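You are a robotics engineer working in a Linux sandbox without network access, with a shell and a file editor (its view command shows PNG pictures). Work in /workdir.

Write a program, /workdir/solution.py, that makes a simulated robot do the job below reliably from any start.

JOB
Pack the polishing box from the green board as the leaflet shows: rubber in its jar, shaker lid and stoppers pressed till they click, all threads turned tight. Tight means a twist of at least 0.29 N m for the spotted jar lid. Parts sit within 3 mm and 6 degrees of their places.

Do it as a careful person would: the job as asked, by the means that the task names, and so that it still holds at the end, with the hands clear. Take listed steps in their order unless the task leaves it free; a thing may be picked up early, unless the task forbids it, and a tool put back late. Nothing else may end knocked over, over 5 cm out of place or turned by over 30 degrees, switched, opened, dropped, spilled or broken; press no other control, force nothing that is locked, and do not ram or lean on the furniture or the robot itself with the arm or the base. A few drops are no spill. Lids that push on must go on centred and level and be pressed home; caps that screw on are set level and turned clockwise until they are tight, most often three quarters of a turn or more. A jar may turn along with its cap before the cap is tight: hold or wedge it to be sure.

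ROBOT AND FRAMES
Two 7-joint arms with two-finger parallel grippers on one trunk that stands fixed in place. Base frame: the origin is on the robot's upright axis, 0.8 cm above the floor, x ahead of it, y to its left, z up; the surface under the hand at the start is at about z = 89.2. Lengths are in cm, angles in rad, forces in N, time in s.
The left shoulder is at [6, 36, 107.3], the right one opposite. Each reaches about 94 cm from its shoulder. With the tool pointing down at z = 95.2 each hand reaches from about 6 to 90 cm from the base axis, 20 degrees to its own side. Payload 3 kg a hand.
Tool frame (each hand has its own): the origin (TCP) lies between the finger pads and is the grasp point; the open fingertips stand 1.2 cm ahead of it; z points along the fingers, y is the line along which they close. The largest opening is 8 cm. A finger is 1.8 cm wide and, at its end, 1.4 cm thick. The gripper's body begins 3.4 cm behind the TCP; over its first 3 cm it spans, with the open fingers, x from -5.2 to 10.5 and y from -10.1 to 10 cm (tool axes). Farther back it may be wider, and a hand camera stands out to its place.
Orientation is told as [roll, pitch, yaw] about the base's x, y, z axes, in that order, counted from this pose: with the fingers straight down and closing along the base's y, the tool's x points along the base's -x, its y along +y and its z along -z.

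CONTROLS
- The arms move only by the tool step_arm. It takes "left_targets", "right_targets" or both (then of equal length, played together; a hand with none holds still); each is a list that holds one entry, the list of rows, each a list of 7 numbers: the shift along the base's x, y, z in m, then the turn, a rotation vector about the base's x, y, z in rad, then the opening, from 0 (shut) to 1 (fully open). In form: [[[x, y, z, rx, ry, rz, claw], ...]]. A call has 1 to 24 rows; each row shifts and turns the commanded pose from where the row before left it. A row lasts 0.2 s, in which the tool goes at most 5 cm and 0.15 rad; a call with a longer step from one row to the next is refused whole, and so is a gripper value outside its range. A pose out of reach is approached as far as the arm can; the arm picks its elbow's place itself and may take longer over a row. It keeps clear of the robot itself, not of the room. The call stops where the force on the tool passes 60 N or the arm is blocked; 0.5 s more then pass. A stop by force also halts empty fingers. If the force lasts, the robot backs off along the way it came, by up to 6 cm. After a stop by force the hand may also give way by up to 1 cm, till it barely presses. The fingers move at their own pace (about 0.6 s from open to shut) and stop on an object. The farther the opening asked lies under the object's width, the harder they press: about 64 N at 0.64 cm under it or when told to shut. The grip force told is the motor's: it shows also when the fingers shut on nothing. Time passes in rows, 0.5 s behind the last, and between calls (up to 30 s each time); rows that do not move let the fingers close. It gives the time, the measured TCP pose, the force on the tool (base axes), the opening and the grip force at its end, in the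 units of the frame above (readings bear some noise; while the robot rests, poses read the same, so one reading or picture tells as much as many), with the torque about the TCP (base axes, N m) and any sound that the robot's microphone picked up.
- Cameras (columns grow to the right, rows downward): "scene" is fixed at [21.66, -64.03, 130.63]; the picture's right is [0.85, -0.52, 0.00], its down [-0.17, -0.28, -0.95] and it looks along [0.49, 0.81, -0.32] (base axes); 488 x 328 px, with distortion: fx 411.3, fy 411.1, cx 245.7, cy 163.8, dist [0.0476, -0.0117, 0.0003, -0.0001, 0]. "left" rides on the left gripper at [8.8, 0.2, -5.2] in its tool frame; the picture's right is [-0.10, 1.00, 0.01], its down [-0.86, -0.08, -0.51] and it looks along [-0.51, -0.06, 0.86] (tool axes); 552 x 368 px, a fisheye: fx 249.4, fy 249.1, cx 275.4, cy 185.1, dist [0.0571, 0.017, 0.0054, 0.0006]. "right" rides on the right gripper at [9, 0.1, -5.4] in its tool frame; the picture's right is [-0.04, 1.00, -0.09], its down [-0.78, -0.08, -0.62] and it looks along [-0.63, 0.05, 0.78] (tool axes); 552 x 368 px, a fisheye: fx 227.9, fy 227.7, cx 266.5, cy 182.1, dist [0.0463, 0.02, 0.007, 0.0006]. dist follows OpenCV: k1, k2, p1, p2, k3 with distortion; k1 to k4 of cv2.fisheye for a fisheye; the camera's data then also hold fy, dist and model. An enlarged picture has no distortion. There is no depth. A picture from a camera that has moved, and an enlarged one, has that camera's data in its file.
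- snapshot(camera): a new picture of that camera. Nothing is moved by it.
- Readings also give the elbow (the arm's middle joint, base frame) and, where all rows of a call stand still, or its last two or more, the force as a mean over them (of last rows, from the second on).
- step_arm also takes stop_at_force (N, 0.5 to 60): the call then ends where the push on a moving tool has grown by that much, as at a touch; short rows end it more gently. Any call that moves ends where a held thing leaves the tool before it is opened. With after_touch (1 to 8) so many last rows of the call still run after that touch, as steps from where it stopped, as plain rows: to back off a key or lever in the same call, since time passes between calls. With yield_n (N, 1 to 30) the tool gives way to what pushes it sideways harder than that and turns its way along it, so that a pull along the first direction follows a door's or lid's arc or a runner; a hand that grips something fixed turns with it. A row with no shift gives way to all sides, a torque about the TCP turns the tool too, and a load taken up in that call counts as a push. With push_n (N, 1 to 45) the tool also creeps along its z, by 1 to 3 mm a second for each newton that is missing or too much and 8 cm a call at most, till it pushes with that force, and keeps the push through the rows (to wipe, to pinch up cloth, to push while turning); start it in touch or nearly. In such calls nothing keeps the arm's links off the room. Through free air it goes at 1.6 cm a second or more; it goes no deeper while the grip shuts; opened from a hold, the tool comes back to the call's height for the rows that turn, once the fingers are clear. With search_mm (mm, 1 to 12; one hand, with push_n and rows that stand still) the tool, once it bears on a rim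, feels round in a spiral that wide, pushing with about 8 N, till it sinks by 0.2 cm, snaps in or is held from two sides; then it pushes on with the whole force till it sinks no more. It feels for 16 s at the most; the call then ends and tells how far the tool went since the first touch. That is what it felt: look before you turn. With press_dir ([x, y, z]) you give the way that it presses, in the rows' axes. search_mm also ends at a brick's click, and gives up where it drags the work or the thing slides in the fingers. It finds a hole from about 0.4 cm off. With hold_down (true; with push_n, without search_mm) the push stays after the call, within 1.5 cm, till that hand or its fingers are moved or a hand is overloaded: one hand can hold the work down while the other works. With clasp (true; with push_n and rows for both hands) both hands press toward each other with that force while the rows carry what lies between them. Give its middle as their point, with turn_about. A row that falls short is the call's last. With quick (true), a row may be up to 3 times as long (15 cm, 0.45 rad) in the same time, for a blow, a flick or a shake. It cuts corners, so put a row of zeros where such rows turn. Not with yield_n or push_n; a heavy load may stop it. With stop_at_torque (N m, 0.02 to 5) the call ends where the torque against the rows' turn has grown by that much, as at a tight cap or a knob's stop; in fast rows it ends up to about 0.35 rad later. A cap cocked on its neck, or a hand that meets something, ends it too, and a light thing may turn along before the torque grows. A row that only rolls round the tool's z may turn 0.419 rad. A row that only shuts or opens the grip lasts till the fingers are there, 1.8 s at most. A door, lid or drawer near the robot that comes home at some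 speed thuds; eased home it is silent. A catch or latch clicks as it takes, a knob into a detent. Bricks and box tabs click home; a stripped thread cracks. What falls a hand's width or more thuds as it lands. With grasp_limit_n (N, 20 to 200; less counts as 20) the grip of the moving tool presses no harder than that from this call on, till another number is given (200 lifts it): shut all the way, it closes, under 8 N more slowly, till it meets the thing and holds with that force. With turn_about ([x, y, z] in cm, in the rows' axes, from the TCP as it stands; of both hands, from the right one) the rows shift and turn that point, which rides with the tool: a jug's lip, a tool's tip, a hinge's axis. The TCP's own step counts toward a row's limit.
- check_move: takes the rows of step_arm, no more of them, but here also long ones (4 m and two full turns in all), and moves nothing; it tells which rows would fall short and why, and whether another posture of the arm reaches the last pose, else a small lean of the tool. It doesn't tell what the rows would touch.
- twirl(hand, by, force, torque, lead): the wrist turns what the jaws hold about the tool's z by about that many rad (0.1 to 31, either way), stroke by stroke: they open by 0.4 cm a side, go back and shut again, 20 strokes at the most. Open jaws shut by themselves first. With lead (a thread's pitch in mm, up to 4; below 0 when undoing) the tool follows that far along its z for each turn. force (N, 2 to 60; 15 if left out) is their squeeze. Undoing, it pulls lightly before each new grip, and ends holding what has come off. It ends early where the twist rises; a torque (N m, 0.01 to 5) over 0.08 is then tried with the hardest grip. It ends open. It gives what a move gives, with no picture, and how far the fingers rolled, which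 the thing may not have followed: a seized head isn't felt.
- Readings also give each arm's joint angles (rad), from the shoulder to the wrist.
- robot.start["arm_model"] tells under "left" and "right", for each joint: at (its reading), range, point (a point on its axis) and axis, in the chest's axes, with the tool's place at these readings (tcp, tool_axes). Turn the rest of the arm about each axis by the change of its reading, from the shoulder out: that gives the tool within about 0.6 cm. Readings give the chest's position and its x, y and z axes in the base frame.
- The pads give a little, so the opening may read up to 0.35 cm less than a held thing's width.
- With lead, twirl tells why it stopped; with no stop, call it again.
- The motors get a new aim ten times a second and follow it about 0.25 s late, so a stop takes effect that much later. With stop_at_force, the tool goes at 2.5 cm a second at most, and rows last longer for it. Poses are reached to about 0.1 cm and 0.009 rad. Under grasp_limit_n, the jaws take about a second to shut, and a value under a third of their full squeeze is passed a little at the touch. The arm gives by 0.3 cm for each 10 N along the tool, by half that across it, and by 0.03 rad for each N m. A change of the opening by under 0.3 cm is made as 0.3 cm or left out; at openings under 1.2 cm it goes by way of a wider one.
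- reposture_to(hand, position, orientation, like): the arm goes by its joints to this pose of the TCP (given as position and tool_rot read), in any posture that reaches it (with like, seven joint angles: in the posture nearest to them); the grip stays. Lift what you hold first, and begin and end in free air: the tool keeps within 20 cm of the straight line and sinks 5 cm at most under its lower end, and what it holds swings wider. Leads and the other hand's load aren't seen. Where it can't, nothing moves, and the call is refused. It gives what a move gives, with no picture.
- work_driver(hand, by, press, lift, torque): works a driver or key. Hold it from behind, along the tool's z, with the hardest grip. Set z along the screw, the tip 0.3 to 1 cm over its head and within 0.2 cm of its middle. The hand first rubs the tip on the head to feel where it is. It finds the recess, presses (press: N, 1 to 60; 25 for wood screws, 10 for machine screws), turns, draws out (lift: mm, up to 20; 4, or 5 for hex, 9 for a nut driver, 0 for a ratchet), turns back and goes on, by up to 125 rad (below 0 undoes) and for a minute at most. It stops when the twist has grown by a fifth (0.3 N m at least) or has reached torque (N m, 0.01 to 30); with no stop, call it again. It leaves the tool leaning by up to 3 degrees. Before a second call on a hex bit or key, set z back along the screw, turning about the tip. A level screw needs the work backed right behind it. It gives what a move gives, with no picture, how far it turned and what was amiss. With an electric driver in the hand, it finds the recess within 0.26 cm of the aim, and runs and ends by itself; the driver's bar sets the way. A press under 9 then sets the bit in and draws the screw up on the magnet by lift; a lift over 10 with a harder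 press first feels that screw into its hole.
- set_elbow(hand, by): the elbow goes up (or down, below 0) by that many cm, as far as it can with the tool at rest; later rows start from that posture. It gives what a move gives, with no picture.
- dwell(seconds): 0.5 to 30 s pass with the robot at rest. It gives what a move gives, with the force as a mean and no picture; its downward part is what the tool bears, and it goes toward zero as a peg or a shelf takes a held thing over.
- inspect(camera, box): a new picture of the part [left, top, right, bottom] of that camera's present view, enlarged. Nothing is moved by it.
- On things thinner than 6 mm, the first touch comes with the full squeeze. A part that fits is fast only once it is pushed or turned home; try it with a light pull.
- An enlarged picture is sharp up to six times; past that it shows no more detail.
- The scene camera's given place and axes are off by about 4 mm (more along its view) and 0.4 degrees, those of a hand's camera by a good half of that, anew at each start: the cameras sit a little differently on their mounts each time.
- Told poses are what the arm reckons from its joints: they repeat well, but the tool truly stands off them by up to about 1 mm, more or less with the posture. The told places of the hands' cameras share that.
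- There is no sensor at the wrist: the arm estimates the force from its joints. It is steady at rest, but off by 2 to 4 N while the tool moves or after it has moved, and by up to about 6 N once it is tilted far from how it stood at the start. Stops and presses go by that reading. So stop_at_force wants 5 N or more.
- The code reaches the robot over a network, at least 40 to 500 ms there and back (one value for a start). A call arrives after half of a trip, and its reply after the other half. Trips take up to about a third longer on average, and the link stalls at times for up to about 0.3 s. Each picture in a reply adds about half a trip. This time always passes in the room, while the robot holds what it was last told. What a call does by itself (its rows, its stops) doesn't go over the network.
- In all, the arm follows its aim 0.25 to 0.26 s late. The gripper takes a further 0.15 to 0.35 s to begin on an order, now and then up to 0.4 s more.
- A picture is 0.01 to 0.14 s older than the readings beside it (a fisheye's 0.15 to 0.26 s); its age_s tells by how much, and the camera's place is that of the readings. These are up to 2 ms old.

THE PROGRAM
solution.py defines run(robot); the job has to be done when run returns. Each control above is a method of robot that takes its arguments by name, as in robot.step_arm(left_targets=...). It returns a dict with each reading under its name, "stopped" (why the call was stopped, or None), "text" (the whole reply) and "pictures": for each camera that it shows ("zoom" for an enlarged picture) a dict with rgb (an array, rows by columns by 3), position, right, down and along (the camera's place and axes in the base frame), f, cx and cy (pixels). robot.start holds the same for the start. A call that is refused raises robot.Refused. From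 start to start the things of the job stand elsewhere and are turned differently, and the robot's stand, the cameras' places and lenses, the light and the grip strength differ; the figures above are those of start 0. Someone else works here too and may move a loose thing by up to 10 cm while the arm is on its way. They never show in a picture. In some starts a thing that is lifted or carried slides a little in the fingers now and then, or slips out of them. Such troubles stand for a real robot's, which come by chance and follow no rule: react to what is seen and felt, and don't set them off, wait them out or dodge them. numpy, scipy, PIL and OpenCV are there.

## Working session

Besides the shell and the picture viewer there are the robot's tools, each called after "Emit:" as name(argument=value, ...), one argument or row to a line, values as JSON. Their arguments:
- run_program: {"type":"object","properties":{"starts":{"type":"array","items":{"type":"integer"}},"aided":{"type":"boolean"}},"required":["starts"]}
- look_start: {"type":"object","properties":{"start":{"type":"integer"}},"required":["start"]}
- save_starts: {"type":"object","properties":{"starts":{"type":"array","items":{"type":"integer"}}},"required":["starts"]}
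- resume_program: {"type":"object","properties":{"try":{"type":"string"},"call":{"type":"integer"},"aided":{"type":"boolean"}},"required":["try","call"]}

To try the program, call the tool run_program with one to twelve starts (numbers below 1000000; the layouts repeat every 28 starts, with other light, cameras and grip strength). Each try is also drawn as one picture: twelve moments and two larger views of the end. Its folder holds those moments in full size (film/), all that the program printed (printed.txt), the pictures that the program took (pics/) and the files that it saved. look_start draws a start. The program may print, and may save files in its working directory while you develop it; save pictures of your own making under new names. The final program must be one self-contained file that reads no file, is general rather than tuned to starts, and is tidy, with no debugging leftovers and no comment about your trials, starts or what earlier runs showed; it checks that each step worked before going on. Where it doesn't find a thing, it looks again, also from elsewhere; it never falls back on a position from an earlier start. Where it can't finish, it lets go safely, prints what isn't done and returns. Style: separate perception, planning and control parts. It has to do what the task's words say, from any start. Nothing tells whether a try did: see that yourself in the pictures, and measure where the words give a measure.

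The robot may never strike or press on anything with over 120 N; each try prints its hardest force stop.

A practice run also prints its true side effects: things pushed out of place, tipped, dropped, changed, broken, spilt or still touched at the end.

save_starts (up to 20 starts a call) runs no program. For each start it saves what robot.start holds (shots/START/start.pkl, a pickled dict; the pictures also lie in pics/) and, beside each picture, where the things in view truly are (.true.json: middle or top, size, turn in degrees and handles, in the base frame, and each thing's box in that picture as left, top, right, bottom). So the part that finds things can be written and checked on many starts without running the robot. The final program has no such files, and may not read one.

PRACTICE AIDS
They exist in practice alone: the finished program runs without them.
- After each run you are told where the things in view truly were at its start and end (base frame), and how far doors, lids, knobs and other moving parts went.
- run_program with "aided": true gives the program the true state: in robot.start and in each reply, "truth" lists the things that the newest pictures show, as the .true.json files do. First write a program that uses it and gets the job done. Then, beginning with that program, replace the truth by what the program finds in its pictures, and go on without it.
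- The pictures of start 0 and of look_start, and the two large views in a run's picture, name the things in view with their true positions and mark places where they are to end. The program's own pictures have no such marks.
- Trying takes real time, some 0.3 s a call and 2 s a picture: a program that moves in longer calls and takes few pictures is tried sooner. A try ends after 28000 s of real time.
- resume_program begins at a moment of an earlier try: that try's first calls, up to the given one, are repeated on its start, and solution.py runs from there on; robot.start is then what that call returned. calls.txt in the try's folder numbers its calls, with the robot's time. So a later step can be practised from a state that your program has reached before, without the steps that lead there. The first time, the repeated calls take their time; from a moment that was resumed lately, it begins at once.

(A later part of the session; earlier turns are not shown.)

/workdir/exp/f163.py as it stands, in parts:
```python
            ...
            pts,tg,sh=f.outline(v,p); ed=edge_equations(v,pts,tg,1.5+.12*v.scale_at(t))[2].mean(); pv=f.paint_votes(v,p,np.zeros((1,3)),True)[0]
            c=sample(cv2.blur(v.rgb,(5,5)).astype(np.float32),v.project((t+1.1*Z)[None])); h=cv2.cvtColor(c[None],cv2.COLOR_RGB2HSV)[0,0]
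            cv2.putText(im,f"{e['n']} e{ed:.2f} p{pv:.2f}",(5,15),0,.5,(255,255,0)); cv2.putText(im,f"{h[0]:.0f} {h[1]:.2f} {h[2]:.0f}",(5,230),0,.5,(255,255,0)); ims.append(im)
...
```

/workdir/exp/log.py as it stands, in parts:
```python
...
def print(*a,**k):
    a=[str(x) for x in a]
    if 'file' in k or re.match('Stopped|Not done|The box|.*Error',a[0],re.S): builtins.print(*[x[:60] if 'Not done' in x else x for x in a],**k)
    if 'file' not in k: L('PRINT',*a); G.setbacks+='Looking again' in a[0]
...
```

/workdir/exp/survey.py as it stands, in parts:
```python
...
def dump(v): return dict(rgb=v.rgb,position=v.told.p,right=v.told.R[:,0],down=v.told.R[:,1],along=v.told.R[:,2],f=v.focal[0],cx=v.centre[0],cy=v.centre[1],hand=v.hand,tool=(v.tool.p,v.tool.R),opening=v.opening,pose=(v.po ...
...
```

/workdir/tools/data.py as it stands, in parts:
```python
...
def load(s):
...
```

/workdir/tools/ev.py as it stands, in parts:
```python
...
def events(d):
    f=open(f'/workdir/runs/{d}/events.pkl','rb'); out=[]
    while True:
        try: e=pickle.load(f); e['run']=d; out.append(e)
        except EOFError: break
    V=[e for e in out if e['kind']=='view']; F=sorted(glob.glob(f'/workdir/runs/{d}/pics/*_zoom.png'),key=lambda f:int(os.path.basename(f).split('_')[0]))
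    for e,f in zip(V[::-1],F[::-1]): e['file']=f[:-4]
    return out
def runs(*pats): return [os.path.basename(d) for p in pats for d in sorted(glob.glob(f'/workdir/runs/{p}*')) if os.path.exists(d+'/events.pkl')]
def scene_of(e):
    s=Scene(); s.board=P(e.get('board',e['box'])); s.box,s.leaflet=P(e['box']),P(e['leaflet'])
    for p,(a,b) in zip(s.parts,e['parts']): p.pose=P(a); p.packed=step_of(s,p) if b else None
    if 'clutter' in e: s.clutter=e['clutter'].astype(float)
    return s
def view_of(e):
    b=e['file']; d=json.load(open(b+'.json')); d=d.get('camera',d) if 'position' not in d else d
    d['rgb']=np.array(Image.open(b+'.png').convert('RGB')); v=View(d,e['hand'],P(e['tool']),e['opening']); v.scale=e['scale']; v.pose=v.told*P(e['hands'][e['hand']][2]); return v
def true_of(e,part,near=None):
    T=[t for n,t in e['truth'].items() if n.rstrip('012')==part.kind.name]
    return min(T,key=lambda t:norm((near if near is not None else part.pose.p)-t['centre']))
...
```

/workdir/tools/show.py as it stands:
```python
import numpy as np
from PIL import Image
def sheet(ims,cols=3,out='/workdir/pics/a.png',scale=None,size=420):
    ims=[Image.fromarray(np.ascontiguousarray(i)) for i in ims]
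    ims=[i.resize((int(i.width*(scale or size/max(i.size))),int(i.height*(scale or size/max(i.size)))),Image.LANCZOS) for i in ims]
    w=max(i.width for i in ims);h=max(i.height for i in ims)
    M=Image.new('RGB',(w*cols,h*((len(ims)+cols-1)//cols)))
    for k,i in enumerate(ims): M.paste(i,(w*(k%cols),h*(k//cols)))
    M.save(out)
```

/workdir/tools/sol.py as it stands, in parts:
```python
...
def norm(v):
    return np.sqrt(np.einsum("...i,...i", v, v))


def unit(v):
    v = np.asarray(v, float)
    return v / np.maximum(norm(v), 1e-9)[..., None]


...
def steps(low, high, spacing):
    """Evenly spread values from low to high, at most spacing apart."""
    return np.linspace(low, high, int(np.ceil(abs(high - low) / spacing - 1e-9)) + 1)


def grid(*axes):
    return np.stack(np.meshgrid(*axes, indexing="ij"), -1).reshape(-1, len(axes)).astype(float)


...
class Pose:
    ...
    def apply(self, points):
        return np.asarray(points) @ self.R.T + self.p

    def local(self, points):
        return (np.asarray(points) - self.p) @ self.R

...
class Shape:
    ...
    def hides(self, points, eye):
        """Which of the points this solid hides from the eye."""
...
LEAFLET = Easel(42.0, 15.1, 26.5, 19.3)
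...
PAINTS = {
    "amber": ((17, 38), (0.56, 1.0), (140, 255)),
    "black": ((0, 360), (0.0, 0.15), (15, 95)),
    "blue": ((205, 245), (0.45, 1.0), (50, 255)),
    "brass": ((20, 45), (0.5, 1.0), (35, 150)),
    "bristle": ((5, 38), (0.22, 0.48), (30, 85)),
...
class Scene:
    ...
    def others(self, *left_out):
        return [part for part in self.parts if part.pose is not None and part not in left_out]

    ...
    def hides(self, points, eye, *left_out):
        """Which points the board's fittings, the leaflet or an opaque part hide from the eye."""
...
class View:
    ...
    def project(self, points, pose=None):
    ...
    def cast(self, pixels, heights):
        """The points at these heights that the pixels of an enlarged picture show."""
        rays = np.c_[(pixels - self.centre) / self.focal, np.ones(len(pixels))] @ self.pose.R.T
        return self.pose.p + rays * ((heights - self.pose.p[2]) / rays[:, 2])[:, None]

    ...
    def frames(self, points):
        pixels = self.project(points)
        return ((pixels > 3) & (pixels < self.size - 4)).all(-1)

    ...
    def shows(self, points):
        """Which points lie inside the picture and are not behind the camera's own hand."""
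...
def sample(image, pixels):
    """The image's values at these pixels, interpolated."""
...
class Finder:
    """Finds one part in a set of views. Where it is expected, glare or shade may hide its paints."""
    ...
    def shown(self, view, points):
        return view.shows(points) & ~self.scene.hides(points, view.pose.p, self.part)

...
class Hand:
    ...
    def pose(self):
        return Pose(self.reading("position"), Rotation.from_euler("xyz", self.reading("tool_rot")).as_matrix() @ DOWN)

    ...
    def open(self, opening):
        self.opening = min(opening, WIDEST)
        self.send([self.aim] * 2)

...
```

View /workdir/pics/a.png

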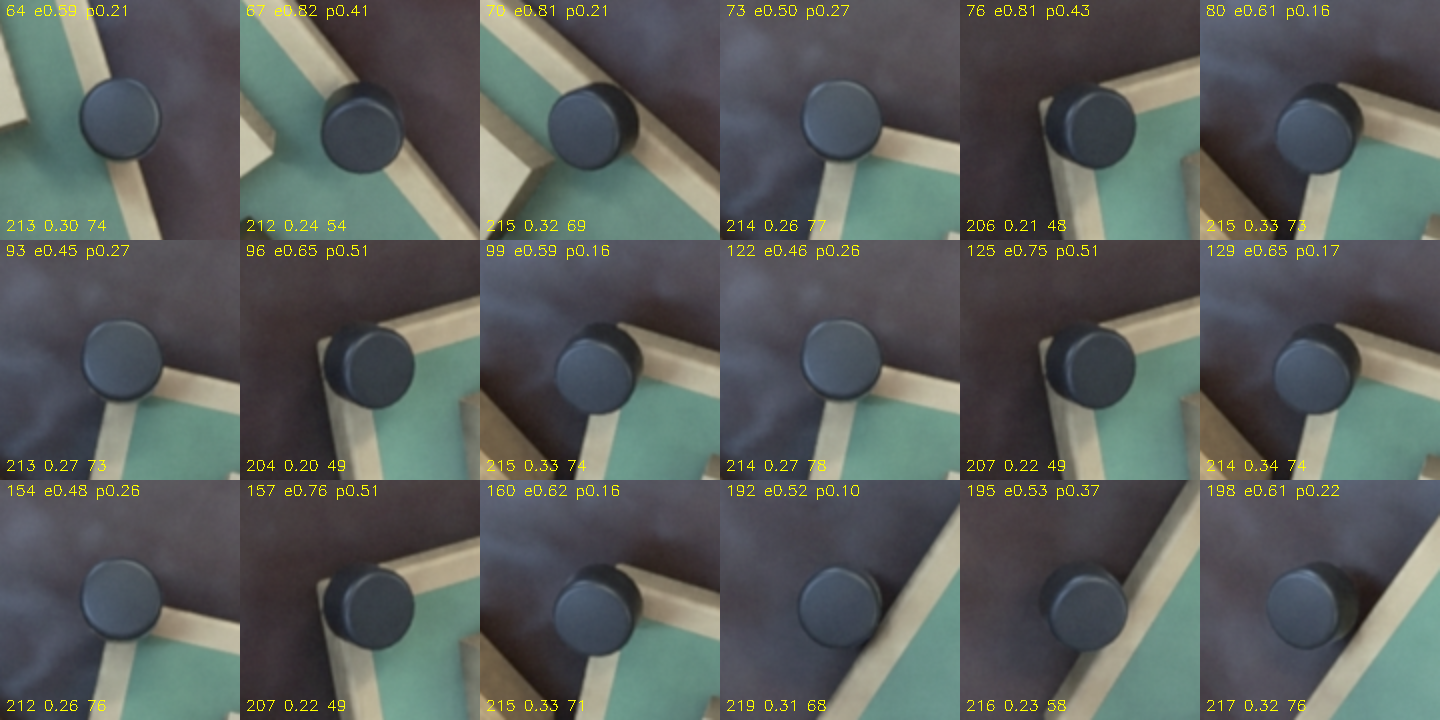

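```bash
cd /workdir && cmp solution.py bak/final_v1.py && diff -r src bak/src11 && echo same; ls runs | tail -8; ls runs/*/events.pkl | wc -l; ls exp | tr '\n' ' '
```

```text
same
042_start161
042_start162
042_start163
043_start155
043_start156
043_start159
043_start163
044_start159
138
base.py cal0.pkl cal7.py clut.py col.pkl col.py dbg.py det.py e1.py elb.py f159.py f159b.py f163.py fa.py fa2.py h1.py inh.py inh2.py inh3.py inh4.py inh5.py leaf2.py leaf9.py log.py m1.py m2.py m3.py m4.py pdbg.py planx.py rel.py riv.py rub.py rub2.py screwx.py screwy.py screwz.py shk.py sp.py sp2.py st1.py st2.py st3.py st4.py st5.py st6.py survey.py sw.py t1.py tk.py why.py why2.py why3.py why4.py why5.py why6.py why7.py 
```

```bash
cd /workdir && cat > exp/cast.py <<'E'
from ev import *
from multiprocessing import Pool
def one(d):
    E=events(d); A=[x for x in E if x['kind']=='advance']
    if not A or E[0]['kind']!='view': return []
    a=A[0]; s=scene_of(a); out=[]
    for p in s.parts:
        if norm(p.pose.p-true_of(a,p)['centre'])>.5: p.pose=None
    for e in E:
        if e['kind']!='view' or e['n']>a['n']: break
        e['hands']=a['hands']; v=view_of(e); rgb=cv2.blur(v.rgb,(3,3)).astype(np.float32); r=dict(run=d,hand=e['hand'],n=e['n'],mean=rgb.mean((0,1)),stack=e['stack'])
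        g=grid(steps(-.97,.97,.02),steps(-.97,.97,.03)); pts=s.leaflet.apply(g[:,[0,1,1]]*LEAFLET.half); pts=pts[v.shows(pts)]
        if len(pts)>150:
            c=sample(rgb,v.project(pts)); r['paper']=np.median(c[c.min(1)>=np.percentile(c.min(1),60)],0)
        for p in s.others():
            L=p.kind.look; eye=p.pose.local(v.pose.p); P0=L.skin[L.dabs]; w=np.sum(unit(eye-P0)*L.normals[L.dabs],-1)>.45
            if not v.frames(p.pose.p): continue
            w&=~L.hides(P0,eye); w&=Finder(s,p,[v]).shown(v,p.pose.apply(P0))
            for paint in set(L.paints[L.dabs][w]):
                t=w&(L.paints[L.dabs]==paint)
                if t.sum()>6: r.setdefault('paints',[]).append((p.kind.name,paint,np.median(sample(rgb,v.project(p.pose.apply(P0[t]))),0)))
        out.append(r)
    return out
if __name__=='__main__':
    D={d.split('_')[1]:d for d in runs('03','04')}
    with Pool(2) as p: R=sum(p.map(one,list(D.values())),[])
    pickle.dump(R,open('/tmp/cast.pkl','wb')); print(len(D),len(R))
E
time ./py exp/cast.py; cat > exp/cast2.py <<'E'
from ev import *
R=pickle.load(open('/tmp/cast.pkl','rb')); ch=lambda c:np.log(c[[0,2]]/c[1])
for d in ('043_start163','041_start146','041_start140'):
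    for r in R:
        if r['run']==d and r['n']<60:
            b=[c for k,p,c in r.get('paints',[]) if p=='black']; t=[c for k,p,c in r.get('paints',[]) if p=='tin']
            print(d,r['hand'],r['n'],'mean',ch(r['mean']),'paper',r.get('paper') is not None and (r['paper'][1].round(),ch(r['paper'])),'black',b and ch(np.mean(b,0)),'tin',t and ch(np.mean(t,0)))
E
./py exp/cast2.py | sed 's/array//g; s/, dtype=float32//g; s/np.float32//g'
```

```text
64 1254
043_start163 left 4 mean [ 0.15 -0.31] paper ((170.0), ([-0.  , -0.01])) black [] tin []
043_start163 left 9 mean [ 0.16 -0.34] paper ((162.0), ([-0.01, -0.  ])) black [] tin [ 0.03 -0.01]
043_start163 left 12 mean [ 0.13 -0.28] paper ((157.0), ([-0.01, -0.01])) black [] tin []
043_start163 left 15 mean [ 0.17 -0.26] paper ((154.0), ([ 0.01, -0.04])) black [0.   0.07] tin []
043_start163 left 18 mean [ 0.17 -0.32] paper False black [0.02 0.04] tin []
043_start163 left 21 mean [ 0.14 -0.12] paper ((176.0), ([ 0.01, -0.03])) black [] tin [ 0.02 -0.03]
043_start163 left 24 mean [ 0.16 -0.11] paper ((187.0), ([ 0.01, -0.04])) black [] tin [-0.01  0.01]
043_start163 left 27 mean [ 0.13 -0.14] paper ((171.0), ([ 0.  , -0.03])) black [] tin [ 0.03 -0.03]
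043_start163 right 32 mean [-0.   -0.22] paper ((170.0), ([-0.15,  0.09])) black [] tin []
043_start163 right 35 mean [ 0.   -0.21] paper ((190.0), ([-0.14,  0.07])) black [] tin [-0.11  0.06]
043_start163 right 38 mean [ 0.02 -0.23] paper ((183.0), ([-0.14,  0.05])) black [] tin [-0.11  0.02]
043_start163 right 41 mean [ 0.  -0.2] paper False black [-0.17  0.15] tin []
043_start163 right 45 mean [-0.06 -0.01] paper ((167.0), ([-0.13,  0.04])) black [-0.15  0.11] tin []
043_start163 right 48 mean [-0.04 -0.01] paper ((185.0), ([-0.13,  0.04])) black [-0.13  0.12] tin [-0.12  0.06]
043_start163 right 52 mean [-0.06  0.01] paper ((209.0), ([-0.14,  0.07])) black [-0.21  0.21] tin []
043_start163 right 55 mean [-0.1  -0.14] paper False black [] tin []
043_start163 right 58 mean [-0.13 -0.14] paper ((176.0), ([-0.13,  0.06])) black [-0.13  0.1 ] tin []
041_start146 left 4 mean [ 0.17 -0.17] paper ((176.0), ([0.05, 0.04])) black [] tin []
041_start146 left 9 mean [ 0.17 -0.19] paper ((177.0), ([0.04, 0.05])) black [] tin []
041_start146 left 12 mean [ 0.16 -0.15] paper ((156.0), ([0.05, 0.05])) black [] tin []
041_start146 left 15 mean [ 0.18 -0.14] paper ((156.0), ([0.06, 0.02])) black [0.05 0.09] tin []
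041_start146 left 18 mean [ 0.18 -0.18] paper False black [0.09 0.06] tin []
041_start146 left 21 mean [ 0.17 -0.06] paper ((180.0), ([0.05, 0.03])) black [] tin [ 0.09 -0.02]
041_start146 left 24 mean [ 0.19 -0.05] paper ((185.0), ([0.06, 0.02])) black [] tin [0.04 0.06]
041_start146 left 27 mean [ 0.18 -0.07] paper ((173.0), ([0.06, 0.03])) black [] tin [0.08 0.04]
041_start146 right 32 mean [ 0.16 -0.16] paper ((187.0), ([0.02, 0.06])) black [] tin []
041_start146 right 35 mean [ 0.16 -0.16] paper ((188.0), ([0.03, 0.06])) black [] tin [0.09 0.01]
041_start146 right 39 mean [ 0.18 -0.18] paper ((181.0), ([0.04, 0.04])) black [] tin [0.09 0.01]
041_start146 right 42 mean [ 0.17 -0.19] paper False black [0.09 0.01] tin []
041_start146 right 45 mean [ 0.12 -0.02] paper ((182.0), ([0.05, 0.02])) black [0.05 0.09] tin []
041_start146 right 49 mean [ 0.14 -0.02] paper ((188.0), ([0.04, 0.03])) black [0.07 0.06] tin [0.07 0.02]
041_start146 right 53 mean [0.12 0.01] paper ((203.0), ([0.03, 0.05])) black [0.03 0.17] tin []
041_start146 right 57 mean [ 0.06 -0.04] paper ((169.0), ([0.03, 0.08])) black [] tin []
041_start140 left 5 mean [ 0.22 -0.25] paper ((168.0), ([ 0.09, -0.03])) black [] tin []
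041_start140 left 10 mean [ 0.23 -0.27] paper ((160.0), ([ 0.09, -0.03])) black [] tin [ 0.14 -0.08]
041_start140 left 13 mean [ 0.2  -0.23] paper ((172.0), ([ 0.09, -0.02])) black [] tin []
041_start140 left 16 mean [ 0.24 -0.23] paper ((155.0), ([ 0.12, -0.05])) black [ 0.13 -0.01] tin []
041_start140 left 19 mean [ 0.23 -0.25] paper False black [0.08 0.03] tin []
041_start140 left 22 mean [ 0.21 -0.12] paper ((177.0), ([ 0.1 , -0.05])) black [] tin [ 0.11 -0.05]
041_start140 left 25 mean [ 0.25 -0.11] paper ((189.0), ([ 0.11, -0.06])) black [] tin [0.05 0.  ]
041_start140 left 28 mean [ 0.21 -0.13] paper ((197.0), ([ 0.1 , -0.04])) black [] tin [ 0.1  -0.03]
041_start140 right 33 mean [ 0.22 -0.31] paper ((186.0), ([ 0.1 , -0.08])) black [] tin []
041_start140 right 36 mean [ 0.24 -0.29] paper ((184.0), ([ 0.11, -0.07])) black [] tin [ 0.12 -0.07]
041_start140 right 39 mean [ 0.23 -0.3 ] paper ((170.0), ([ 0.12, -0.08])) black [] tin [ 0.14 -0.12]
041_start140 right 43 mean [ 0.22 -0.3 ] paper False black [] tin []
041_start140 right 46 mean [ 0.15 -0.11] paper ((169.0), ([ 0.09, -0.08])) black [ 0.11 -0.03] tin []
041_start140 right 50 mean [ 0.17 -0.1 ] paper ((197.0), ([ 0.09, -0.08])) black [ 0.12 -0.05] tin [ 0.12 -0.08]
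041_start140 right 53 mean [ 0.16 -0.09] paper ((203.0), ([ 0.1 , -0.06])) black [0.1  0.02] tin []
real	0m23.842s
user	0m37.562s
sys	0m2.264s
```

```bash
cd /workdir && cat > exp/cast3.py <<'E'
from ev import *
import collections
R=pickle.load(open('/tmp/cast.pkl','rb')); ch=lambda c:np.log(c[...,[0,2]]/c[...,1:2])
W=collections.defaultdict(list)
for r in R:
    if 'paper' in r and 'view_side' in r['stack']: W[r['run'],r['hand']].append(r['paper'])
print(min(map(len,W.values())),len(W))
W={k:np.median(v,0) for k,v in W.items()}; A=np.array(list(W.values())); M=A.mean(0)
print('paper',M,ch(A).mean(0),ch(A).std(0),ch(A).min(0),ch(A).max(0),np.percentile(A.mean(1),[0,5,50,95,100]))
def agree(h,paint):
    hue,sat,val=h.T; hues,sats,vals=PAINTS[paint]
    off=np.maximum(abs((hue-np.mean(hues)+180)%360-180)-np.ptp(hues)/2,0)
    return np.exp(-((np.radians(off)*sat/.07)**2+((sat-sat.clip(*sats))/.08)**2+(np.log((val+1)/(val.clip(*vals)+1))/.25)**2))
for paint in PAINTS:
    print(paint,PAINTS[paint])
    for name,f in (('raw',lambda w:1),('mean',lambda w:M/w*w.mean()/M.mean()),('grey',lambda w:w.mean()/w),('full',lambda w:M.mean()/w)):
        c=np.array([c*f(W[r['run'],r['hand']]) for r in R for k,p,c in r.get('paints',[]) if p==paint],np.float32)
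        if not len(c): continue
        h=cv2.cvtColor(c[None],cv2.COLOR_RGB2HSV)[0]; a=agree(h,paint); m=np.mean(PAINTS[paint][0]); h[:,0]=(h[:,0]-m+180)%360-180+m
        q=np.percentile(h,[2,50,98],axis=0).T
        print('  ',f'{name:5}',len(c),q[0].round(),q[1],q[2].round(),'agree',np.percentile(a,[1,5]),round(a.mean(),3))
E
./py exp/cast3.py
```

```text
Traceback (most recent call last):
  File "/workdir/exp/cast3.py", line 7, in <module>
    print(min(map(len,W.values())),len(W))
          ~~~^^^^^^^^^^^^^^^^^^^^^
ValueError: min() iterable argument is empty
```

```bash
cd /workdir && sed -i "s/'view_side' in r\['stack'\]/'locate' not in r['stack']/" exp/cast3.py && ./py exp/cast3.py
```

```text
5 122
paper [201.63 194.4  192.2 ] [ 0.04 -0.01] [0.06 0.05] [-0.13 -0.14] [0.15 0.12] [138.35 166.85 195.67 230.64 237.31]
amber ((17, 38), (0.56, 1.0), (140, 255))
   raw   602 [14. 26. 40.] [0.33 0.73 0.95] [105. 207. 253.] agree [0.   0.03] 0.863
   mean  602 [17. 26. 35.] [0.37 0.72 0.95] [107. 208. 258.] agree [0.   0.06] 0.884
   grey  602 [17. 27. 37.] [0.34 0.71 0.95] [104. 202. 251.] agree [0.   0.02] 0.857
   full  602 [17. 27. 37.] [0.34 0.71 0.95] [111. 202. 267.] agree [0.   0.04] 0.858
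black ((0, 360), (0.0, 0.15), (15, 95))
   raw   1147 [  2. 228. 356.] [0.02 0.11 0.32] [24. 57. 99.] agree [0.   0.16] 0.886
   mean  1147 [  2. 272. 358.] [0.03 0.08 0.29] [ 24.  56. 100.] agree [0.   0.57] 0.947
   grey  1147 [  3. 244. 354.] [0.02 0.07 0.25] [ 24.  56. 101.] agree [0.   0.71] 0.956
   full  1147 [  3. 244. 354.] [0.02 0.07 0.25] [25. 57. 98.] agree [0.   0.72] 0.958
blue ((205, 245), (0.45, 1.0), (50, 255))
   raw   359 [218. 228. 239.] [0.37 0.61 0.79] [ 55. 139. 206.] agree [0.18 0.82] 0.969
   mean  359 [220. 227. 237.] [0.37 0.62 0.75] [ 57. 140. 207.] agree [0.11 0.95] 0.972
   grey  359 [220. 226. 235.] [0.4  0.63 0.76] [ 58. 143. 211.] agree [0.28 1.  ] 0.98
   full  359 [220. 226. 235.] [0.4  0.63 0.76] [ 62. 142. 210.] agree [0.25 1.  ] 0.982
brass ((20, 45), (0.5, 1.0), (35, 150))
   raw   9 [23. 32. 42.] [0.59 0.71 0.83] [45. 61. 78.] agree [1. 1.] 1.0
   mean  9 [21. 32. 38.] [0.61 0.7  0.83] [45. 62. 79.] agree [1. 1.] 1.0
   grey  9 [22. 34. 40.] [0.59 0.69 0.82] [43. 61. 76.] agree [1. 1.] 1.0
   full  9 [22. 34. 40.] [0.59 0.69 0.82] [46. 59. 72.] agree [1. 1.] 1.0
bristle ((5, 38), (0.22, 0.48), (30, 85))
   raw   261 [ 6. 20. 38.] [0.18 0.34 0.48] [32. 50. 80.] agree [0.47 0.89] 0.978
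   mean  261 [ 9. 20. 29.] [0.24 0.34 0.48] [32. 50. 81.] agree [0.92 1.  ] 0.998
   grey  261 [ 8. 21. 31.] [0.2  0.31 0.45] [31. 48. 79.] agree [0.77 1.  ] 0.994
   full  261 [ 8. 21. 31.] [0.2  0.31 0.45] [35. 50. 78.] agree [0.82 1.  ] 0.995
brown ((5, 26), (0.48, 0.8), (55, 185))
   raw   464 [ 7. 17. 30.] [0.42 0.6  0.77] [ 61. 114. 158.] agree [0.23 0.64] 0.954
   mean  464 [ 7. 17. 29.] [0.44 0.61 0.77] [ 63. 113. 159.] agree [0.3  0.83] 0.972
   grey  464 [ 6. 18. 30.] [0.42 0.59 0.76] [ 62. 110. 154.] agree [0.13 0.6 ] 0.946
   full  464 [ 6. 18. 30.] [0.42 0.59 0.76] [ 63. 112. 153.] agree [0.13 0.6 ] 0.946
cloth ((-20, 40), (0.1, 0.5), (10, 56))
   raw   367 [-32.  10.  28.] [0.13 0.31 0.54] [21. 35. 61.] agree [0.  0.7] 0.955
   mean  367 [-18.  10.  23.] [0.17 0.3  0.51] [21. 36. 62.] agree [0.01 0.99] 0.977
   grey  367 [-24.  10.  24.] [0.13 0.27 0.48] [20. 35. 60.] agree [0.01 0.96] 0.976
   full  367 [-24.  10.  24.] [0.13 0.27 0.48] [21. 35. 56.] agree [0.01 0.97] 0.976
cork ((22, 40), (0.34, 0.55), (85, 240))
   raw   626 [18. 31. 42.] [0.27 0.43 0.57] [ 54. 167. 237.] agree [0.   0.28] 0.911
   mean  626 [21. 30. 37.] [0.32 0.43 0.58] [ 55. 167. 240.] agree [0.   0.34] 0.937
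   grey  626 [22. 32. 40.] [0.29 0.4  0.56] [ 53. 162. 234.] agree [0.   0.33] 0.926
   full  626 [22. 32. 40.] [0.29 0.4  0.56] [ 55. 163. 230.] agree [0.  0.3] 0.927
cream ((10, 80), (0.04, 0.3), (140, 255))
   raw   512 [ -8.  37. 133.] [0.04 0.22 0.4 ] [109. 189. 250.] agree [0.01 0.2 ] 0.87
   mean  512 [26. 36. 64.] [0.06 0.22 0.37] [113. 188. 251.] agree [0.22 0.5 ] 0.932
   grey  512 [28. 43. 99.] [0.04 0.18 0.34] [109. 183. 245.] agree [0.22 0.6 ] 0.943
   full  512 [28. 43. 99.] [0.04 0.18 0.34] [111. 184. 250.] agree [0.2  0.68] 0.95
frill ((-10, 28), (0.22, 0.6), (70, 220))
   raw   397 [-15.  10.  25.] [0.28 0.42 0.55] [ 65. 112. 148.] agree [0.76 0.94] 0.99
   mean  397 [-6. 11. 21.] [0.31 0.42 0.53] [ 72. 111. 148.] agree [0.99 1.  ] 0.998
   grey  397 [-8. 11. 22.] [0.28 0.39 0.51] [ 70. 108. 144.] agree [0.97 1.  ] 0.997
   full  397 [-8. 11. 22.] [0.28 0.39 0.51] [ 68. 108. 142.] agree [0.93 1.  ] 0.996
handle ((5, 26), (0.6, 1.0), (55, 220))
   raw   87 [ 1. 13. 22.] [0.58 0.69 0.88] [ 58.  86. 126.] agree [0.35 0.77] 0.965
   mean  87 [ 2. 13. 21.] [0.55 0.69 0.87] [ 57.  86. 122.] agree [0.26 0.81] 0.965
   grey  87 [ 2. 13. 22.] [0.53 0.67 0.86] [ 55.  84. 119.] agree [0.17 0.75] 0.949
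   full  87 [ 2. 13. 22.] [0.53 0.67 0.86] [ 65.  85. 125.] agree [0.17 0.81] 0.951
red ((-32, 6), (0.45, 1.0), (70, 255))
   raw   713 [-24.  -9.  10.] [0.34 0.55 0.77] [ 60. 125. 184.] agree [0.06 0.44] 0.935
   mean  713 [-23.  -9.   8.] [0.36 0.55 0.76] [ 60. 125. 180.] agree [0.07 0.49] 0.94
   grey  713 [-25. -11.   8.] [0.33 0.53 0.75] [ 58. 122. 175.] agree [0.03 0.3 ] 0.914
   full  713 [-25. -11.   8.] [0.33 0.53 0.75] [ 60. 124. 173.] agree [0.03 0.3 ] 0.917
spotted ((-32, 6), (0.35, 1.0), (70, 255))
   raw   379 [-32. -13.   4.] [0.16 0.5  0.69] [124. 170. 235.] agree [0.   0.34] 0.94
   mean  379 [-24. -14.   1.] [0.15 0.5  0.69] [129. 169. 231.] agree [0.  0.3] 0.937
   grey  379 [-30. -15.   0.] [0.12 0.48 0.68] [126. 165. 227.] agree [0.   0.13] 0.919
   full  379 [-30. -15.   0.] [0.12 0.48 0.68] [130. 168. 227.] agree [0.   0.13] 0.919
tin ((0, 360), (0.0, 0.15), (62, 255))
   raw   873 [  2.  47. 355.] [0.01 0.1  0.28] [ 75. 150. 243.] agree [0.   0.47] 0.928
   mean  873 [  3.  25. 357.] [0.02 0.08 0.25] [ 74. 148. 243.] agree [0.   0.96] 0.974
   grey  873 [  4.  45. 355.] [0.01 0.05 0.22] [ 72. 145. 243.] agree [0. 1.] 0.979
   full  873 [  4.  45. 355.] [0.01 0.05 0.22] [ 76. 146. 238.] agree [0. 1.] 0.978
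yellow ((28, 56), (0.5, 1.0), (55, 255))
   raw   280 [-22.  42.  68.] [0.07 0.68 0.9 ] [ 52. 108. 190.] agree [0. 0.] 0.722
   mean  280 [ 8. 42. 52.] [0.06 0.67 0.9 ] [ 54. 108. 189.] agree [0. 0.] 0.731
   grey  280 [ 6. 45. 81.] [0.03 0.66 0.9 ] [ 53. 105. 183.] agree [0. 0.] 0.717
   full  280 [ 6. 45. 81.] [0.03 0.66 0.9 ] [ 54. 106. 188.] agree [0. 0.] 0.72
```

```bash
cd /workdir && for b in $(ls runs | cut -c1-3 | uniq | tail -22); do n=$(ls runs/${b}_*/log.txt 2>/dev/null | wc -l); [ $n -gt 3 ] && echo $b $n $(grep -c "left the tool" runs/${b}_*/log.txt | grep -v ":0" | sed 's/runs.//; s/.log.txt//' | tr '\n' ' '); done; grep -h -B3 "left the tool" runs/03[78]*/log.txt runs/04*/log.txt | grep -v "^--" | cut -c1-210 | tail -32; cat src/60_route.py
```

```text
023 6 023_start23:1
025 6
027 6 027_start12:2 027_start18:2
028 6 028_start21:1
029 12 029_start87:2 029_start90:1 029_start92:1
036 12 036_start103:1 036_start104:1 036_start106:4 036_start96:2
037 12 037_start108:1 037_start110:1 037_start112:1 037_start114:1 037_start115:1
038 12 038_start126:1 038_start127:1
040 12
041 12 041_start149:1
043 4 043_start159:1
   62 130s l3 [75.14, 30.3, 97.43] [0.01, 0.13, -0.18] F [1.0, 0.0, 0.0] Mz 0.12 w 4.92 {'grasp_limit_n': 45} 
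  < take jar: [75.07, 30.36, 93.87] tilt 0 err [-0.03, -0.04, -0.03] true tilt 0
  63 131s l4 [75.11, 30.32, 98.76] [0.01, 0.13, -0.18] F [-1.0, 1.0, 0.0] Mz -0.07 w 4.92   jar@[75.0, 30.4, 95.2] y11.0 t0
  64 132s l12 [71.61, 27.98, 103.81] [0.0, 0.13, -0.23] F [1.0, 3.0, 2.0] Mz 0.12 w 0.0  stopped in row 4 (left hand): the held thing left the tool; the commanded pose is now the measured one jar@[74.0, 29.6, 9
   256 inspect
   257 501s r2 [60.58, -6.15, 94.32] [0.01, -0.6, 1.52] F [-2.0, 2.0, 1.0] Mz -0.21 w 5.28  
   258 504s r13 [60.58, -6.15, 92.27] [0.01, -0.6, 1.52] F [-2.0, 2.0, 3.0] Mz 0.12 w 5.28 {'stop_at_force': 6.0} 
   259 506s r3 [60.62, -6.14, 92.51] [0.01, -0.6, 1.52] F [-3.0, 2.0, 5.0] Mz -0.14 w 0.0 {'grasp_limit_n': 45} stopped in row 2 (right hand): the held thing left the tool; the commanded pose is now the measure
   234 459s l3 [82.84, 26.82, 91.84] [-0.3, 0.0, -0.24] F [1.0, 1.0, 4.0] Mz -0.1 w 3.57 {'grasp_limit_n': 45} 
  < take shaker lid: [82.52, 26.5, 90.65] tilt 23 err [0.02, 0.0, 0.05] true tilt 22
  235 461s l6 [82.82, 26.78, 94.37] [-0.3, 0.0, -0.24] F [0.0, 0.0, 1.0] Mz -0.18 w 3.57   shaker lid@[82.5, 26.4, 93.2] y-99.0 t22
  236 463s l22 [76.44, 19.76, 97.03] [-0.26, -0.12, -0.64] F [0.0, 0.0, 2.0] Mz -0.11 w 2.55  stopped in row 6 (left hand): the held thing left the tool; the commanded pose is now the measured one shaker lid@[7
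   530 966s l3 [37.31, -16.34, 92.79] [0.0, 0.13, -0.34] F [0.0, -1.0, 3.0] Mz -0.14 w 1.92 {'grasp_limit_n': 45} 
  < take oil bottle: [41.36, -17.69, 92.43] tilt 90 err [0.06, 0.01, 0.03] true tilt 90
  531 967s l4 [37.27, -16.3, 94.05] [0.0, 0.13, -0.34] F [1.0, -1.0, 0.0] Mz -0.11 w 1.92   oil bottle@[41.3, -17.7, 93.7] y72.0 t90
  532 969s l17 [40.45, -14.79, 94.78] [0.0, 0.1, -0.94] F [-1.0, -2.0, 2.0] Mz -0.06 w 0.0  stopped in row 7 (left hand): the held thing left the tool; the commanded pose is now the measured one oil bottle@[43.
   300 579s r17 [60.76, -17.5, 95.32] [0.03, -0.23, 1.29] F [-1.0, -2.0, 2.0] Mz 0.22 w 5.55 {'stop_at_force': 6.0} 
   301 580s r3 [60.75, -17.5, 95.34] [0.03, -0.23, 1.29] F [-1.0, -1.0, 2.0] Mz 0.2 w 2.51 {'grasp_limit_n': 45} 
  < take cork block: [60.88, -16.8, 93.25] tilt 21 err [-0.02, 0.1, -0.05] true tilt 19
  302 582s r6 [60.72, -17.52, 97.92] [0.03, -0.23, 1.29] F [0.0, -1.0, 1.0] Mz -0.14 w 0.0  stopped in row 6 (right hand): the held thing left the tool; the commanded pose is now the measured one cork block@[60
   490 919s l14 [70.07, -3.16, 100.54] [0.0, -0.13, -1.58] F [-2.0, 0.0, 1.0] Mz 0.08 w 5.04 {'stop_at_force': 6.0} 
   491 921s l3 [70.07, -3.16, 100.54] [0.0, -0.13, -1.58] F [-2.0, 0.0, 1.0] Mz 0.06 w 2.05 {'grasp_limit_n': 45} 
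  < take oil bottle: [70.06, -3.23, 95.95] tilt 0 err [-0.04, 0.07, 0.05] true tilt 0
  492 922s l10 [70.05, -3.17, 103.49] [0.0, -0.13, -1.58] F [-1.0, 0.0, 0.0] Mz 0.01 w 0.0  stopped in row 4 (left hand): the held thing left the tool; the commanded pose is now the measured one
   390 734s r3 [50.29, 5.51, 100.86] [0.0, 0.14, 0.87] F [0.0, 1.0, 2.0] Mz -0.2 w 2.02 {'grasp_limit_n': 45} 
  < take oil bottle: [50.24, 5.44, 95.92] tilt 0 err [-0.06, 0.04, 0.02] true tilt 0
  391 736s r4 [50.26, 5.51, 102.18] [0.0, 0.14, 0.87] F [0.0, 1.0, -1.0] Mz -0.16 w 2.02   oil bottle@[50.2, 5.4, 97.2] y152.0 t0
  392 737s r24 [51.82, -1.33, 104.24] [0.01, 0.13, 0.76] F [0.0, 1.0, 1.0] Mz -0.22 w 0.0  stopped in row 5 (right hand): the held thing left the tool; the commanded pose is now the measured one oil bottle@[50.
   428 740s l3 [43.29, -20.25, 93.07] [0.0, 0.0, 2.96] F [-1.0, 2.0, 0.0] Mz 0.15 w 1.94 {'grasp_limit_n': 45} 
  < take stopper: [43.66, -20.32, 91.79] tilt 0 err [-0.04, -0.02, -0.01] true tilt 0
  429 742s l6 [43.29, -20.21, 95.88] [0.0, 0.0, 2.96] F [1.0, 4.0, -3.0] Mz -0.12 w 1.94   stopper2@[43.7, -20.2, 94.6] y-21.0 t0
  430 743s l24 [49.5, -14.41, 99.13] [0.01, 0.0, -3.02] F [-1.0, 3.0, -4.0] Mz 0.01 w 0.0  stopped in row 5 (left hand): the held thing left the tool; the commanded pose is now the measured one stopper2@[40.3, 


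def route(arm, relief, start, end, cloud):
    """Tool poses that lead from start up, then over everything in the way, then down to end."""
    straight, R = stack(arm.sweep(start, end))
    spare = min(1.0, *arm.postures(straight, R).spare[[0, -1]].clip(0.2))
    p = arm.drawn_in(straight, R, spare)
    for spread in (3, 1, 1):
        depth = np.maximum(relief.sinkage(p, R, cloud, 2.0)[0], relief.depth(arm.cloud(p, R), 2.0).max(1))
        heights = ndimage.maximum_filter1d(p[:, 2] + np.maximum(depth + 1.3, 0), spread)
        heights = np.minimum(np.maximum.accumulate(heights), np.maximum.accumulate(heights[::-1])[::-1])
        p = arm.drawn_in(np.c_[straight[:, :2], heights], R, spare)
    return (climb(arm, start, p[0, 2] - start.p[2]), [Pose(*pair) for pair in zip(p, R)][1:],
            climb(arm, end, p[-1, 2] - end.p[2])[-2::-1] + [end])


def climb(arm, start, rise):
    """Tool poses that lead straight up, but for giving way to the arm's reach."""
    p = start.p + steps(0, rise, 2.0)[1:, None] * Z
    spare = arm.postures(*stack([start])).spare.clip(0.1, 0.5)
    return [Pose(place, start.R) for place in arm.drawn_in(p, np.tile(start.R, (len(p), 1, 1)), spare)]


def widest_opening(relief, tool, least, more):
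    """The opening, up to more above the least, that leaves the most room on both sides of the fingers."""
    openings = steps(least, min(least + more, WIDEST), 0.1)
    margins = np.array([0.125, 0.25, 0.5, 1.0])
    free = relief.finger_sinkage(*stack([tool] * len(openings)), openings, *margins) < -0.05
    return openings[np.minimum((free * margins[:, None]).max(0) * 1.5, (openings - least) / 2 + LEAST_ROOM).argmax()]


GAZE = unit([-0.38, 0, 0.92])
ATTITUDES = np.array([tool_axes(lean * level(heading), spin)
                      for lean, heading in [(0, 0.0), *grid((0.25, 0.5, 0.75), np.arange(12) * np.pi / 6)]
                      for spin in np.arange(18) * np.pi / 9])


def viewpoints(arm, mount, relief, target, distance, sight, like, insist):
    """Tool poses from which the hand's camera looks at the target about along sight, best first.

    insist tells how much it counts that the tool's axes stay like the given ones.
    """
    p = target - ATTITUDES @ (distance * GAZE + mount.p)
    postures = arm.postures(p, ATTITUDES)
    cost = (postures.cost + 5 * angle_between(ATTITUDES @ GAZE, sight)
            + insist * angle_between(ATTITUDES[:, :, 0], like[:, 0]))
    best = np.array([i for i in cost.argsort() if np.isfinite(cost[i]) and postures.spare[i] > 1][:120], int)
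    return [Pose(p[i], ATTITUDES[i]) for i in best[relief.room(arm, p[best], ATTITUDES[best], 0.0) > 0.9]]


STROKE = 0.25


def presses(scene, arms, part):
    """Hands, each with a tool pose at which its shut fingertips bear on the middle of the part's top; best first."""
    top, grasps = part.kind.shape.height / 2 * Z, []
    for pitch in np.radians(np.arange(-30, 31, 10)):
        axes = turn(pitch * Y) @ DOWN
        grasps.append(Grasp(Pose(top - axes @ fingertip(axes), axes), 0.0, 4 * abs(pitch)))
    planner = Planner(scene, arms, part, grasps)
    choices = [planner.options(hand, Seat(part.pose, 2.0)) for hand in arms]
    plans = [(options.cost[row].min() + grasp.cost, options.hand, [options.best(row).tool])
             for options in choices for row, grasp in enumerate(grasps)]
    return [plan[1:] for plan in sorted(plans, key=lambda plan: plan[0]) if plan[0] < BLOCKED]


def strokes(scene, arms, part, opening):
    """Hands, each with the tool poses of the longest clockwise turn that it can give the lid; best first."""
    relief, place, plans = Relief(scene, part), part.pose.p + 0.95 * Z, []
    for hand, arm in arms.items():
        spins = heading_of(place - arm.shoulder) + arm.roll_range.mean() + steps(2.5, -2.5, STROKE)
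        poses = [Pose(place, tool_axes(0 * Z, spin)) for spin in spins]
        postures = arm.postures(*stack([pose.shifted(2 * Z) for pose in poses]))
        roomy = relief.room(arm, *stack(poses), opening) > LEAST_ROOM
        labels, count = ndimage.label(np.isfinite(postures.cost) & roomy)
        for label in range(1, count + 1):
            stroke = list(itertools.compress(poses, labels == label))
            plans.append((postures.cost.min() - 0.1 * len(stroke), hand, stroke))
    return [plan[1:] for plan in sorted(plans, key=lambda plan: plan[0]) if len(plan[2]) > 2]
```

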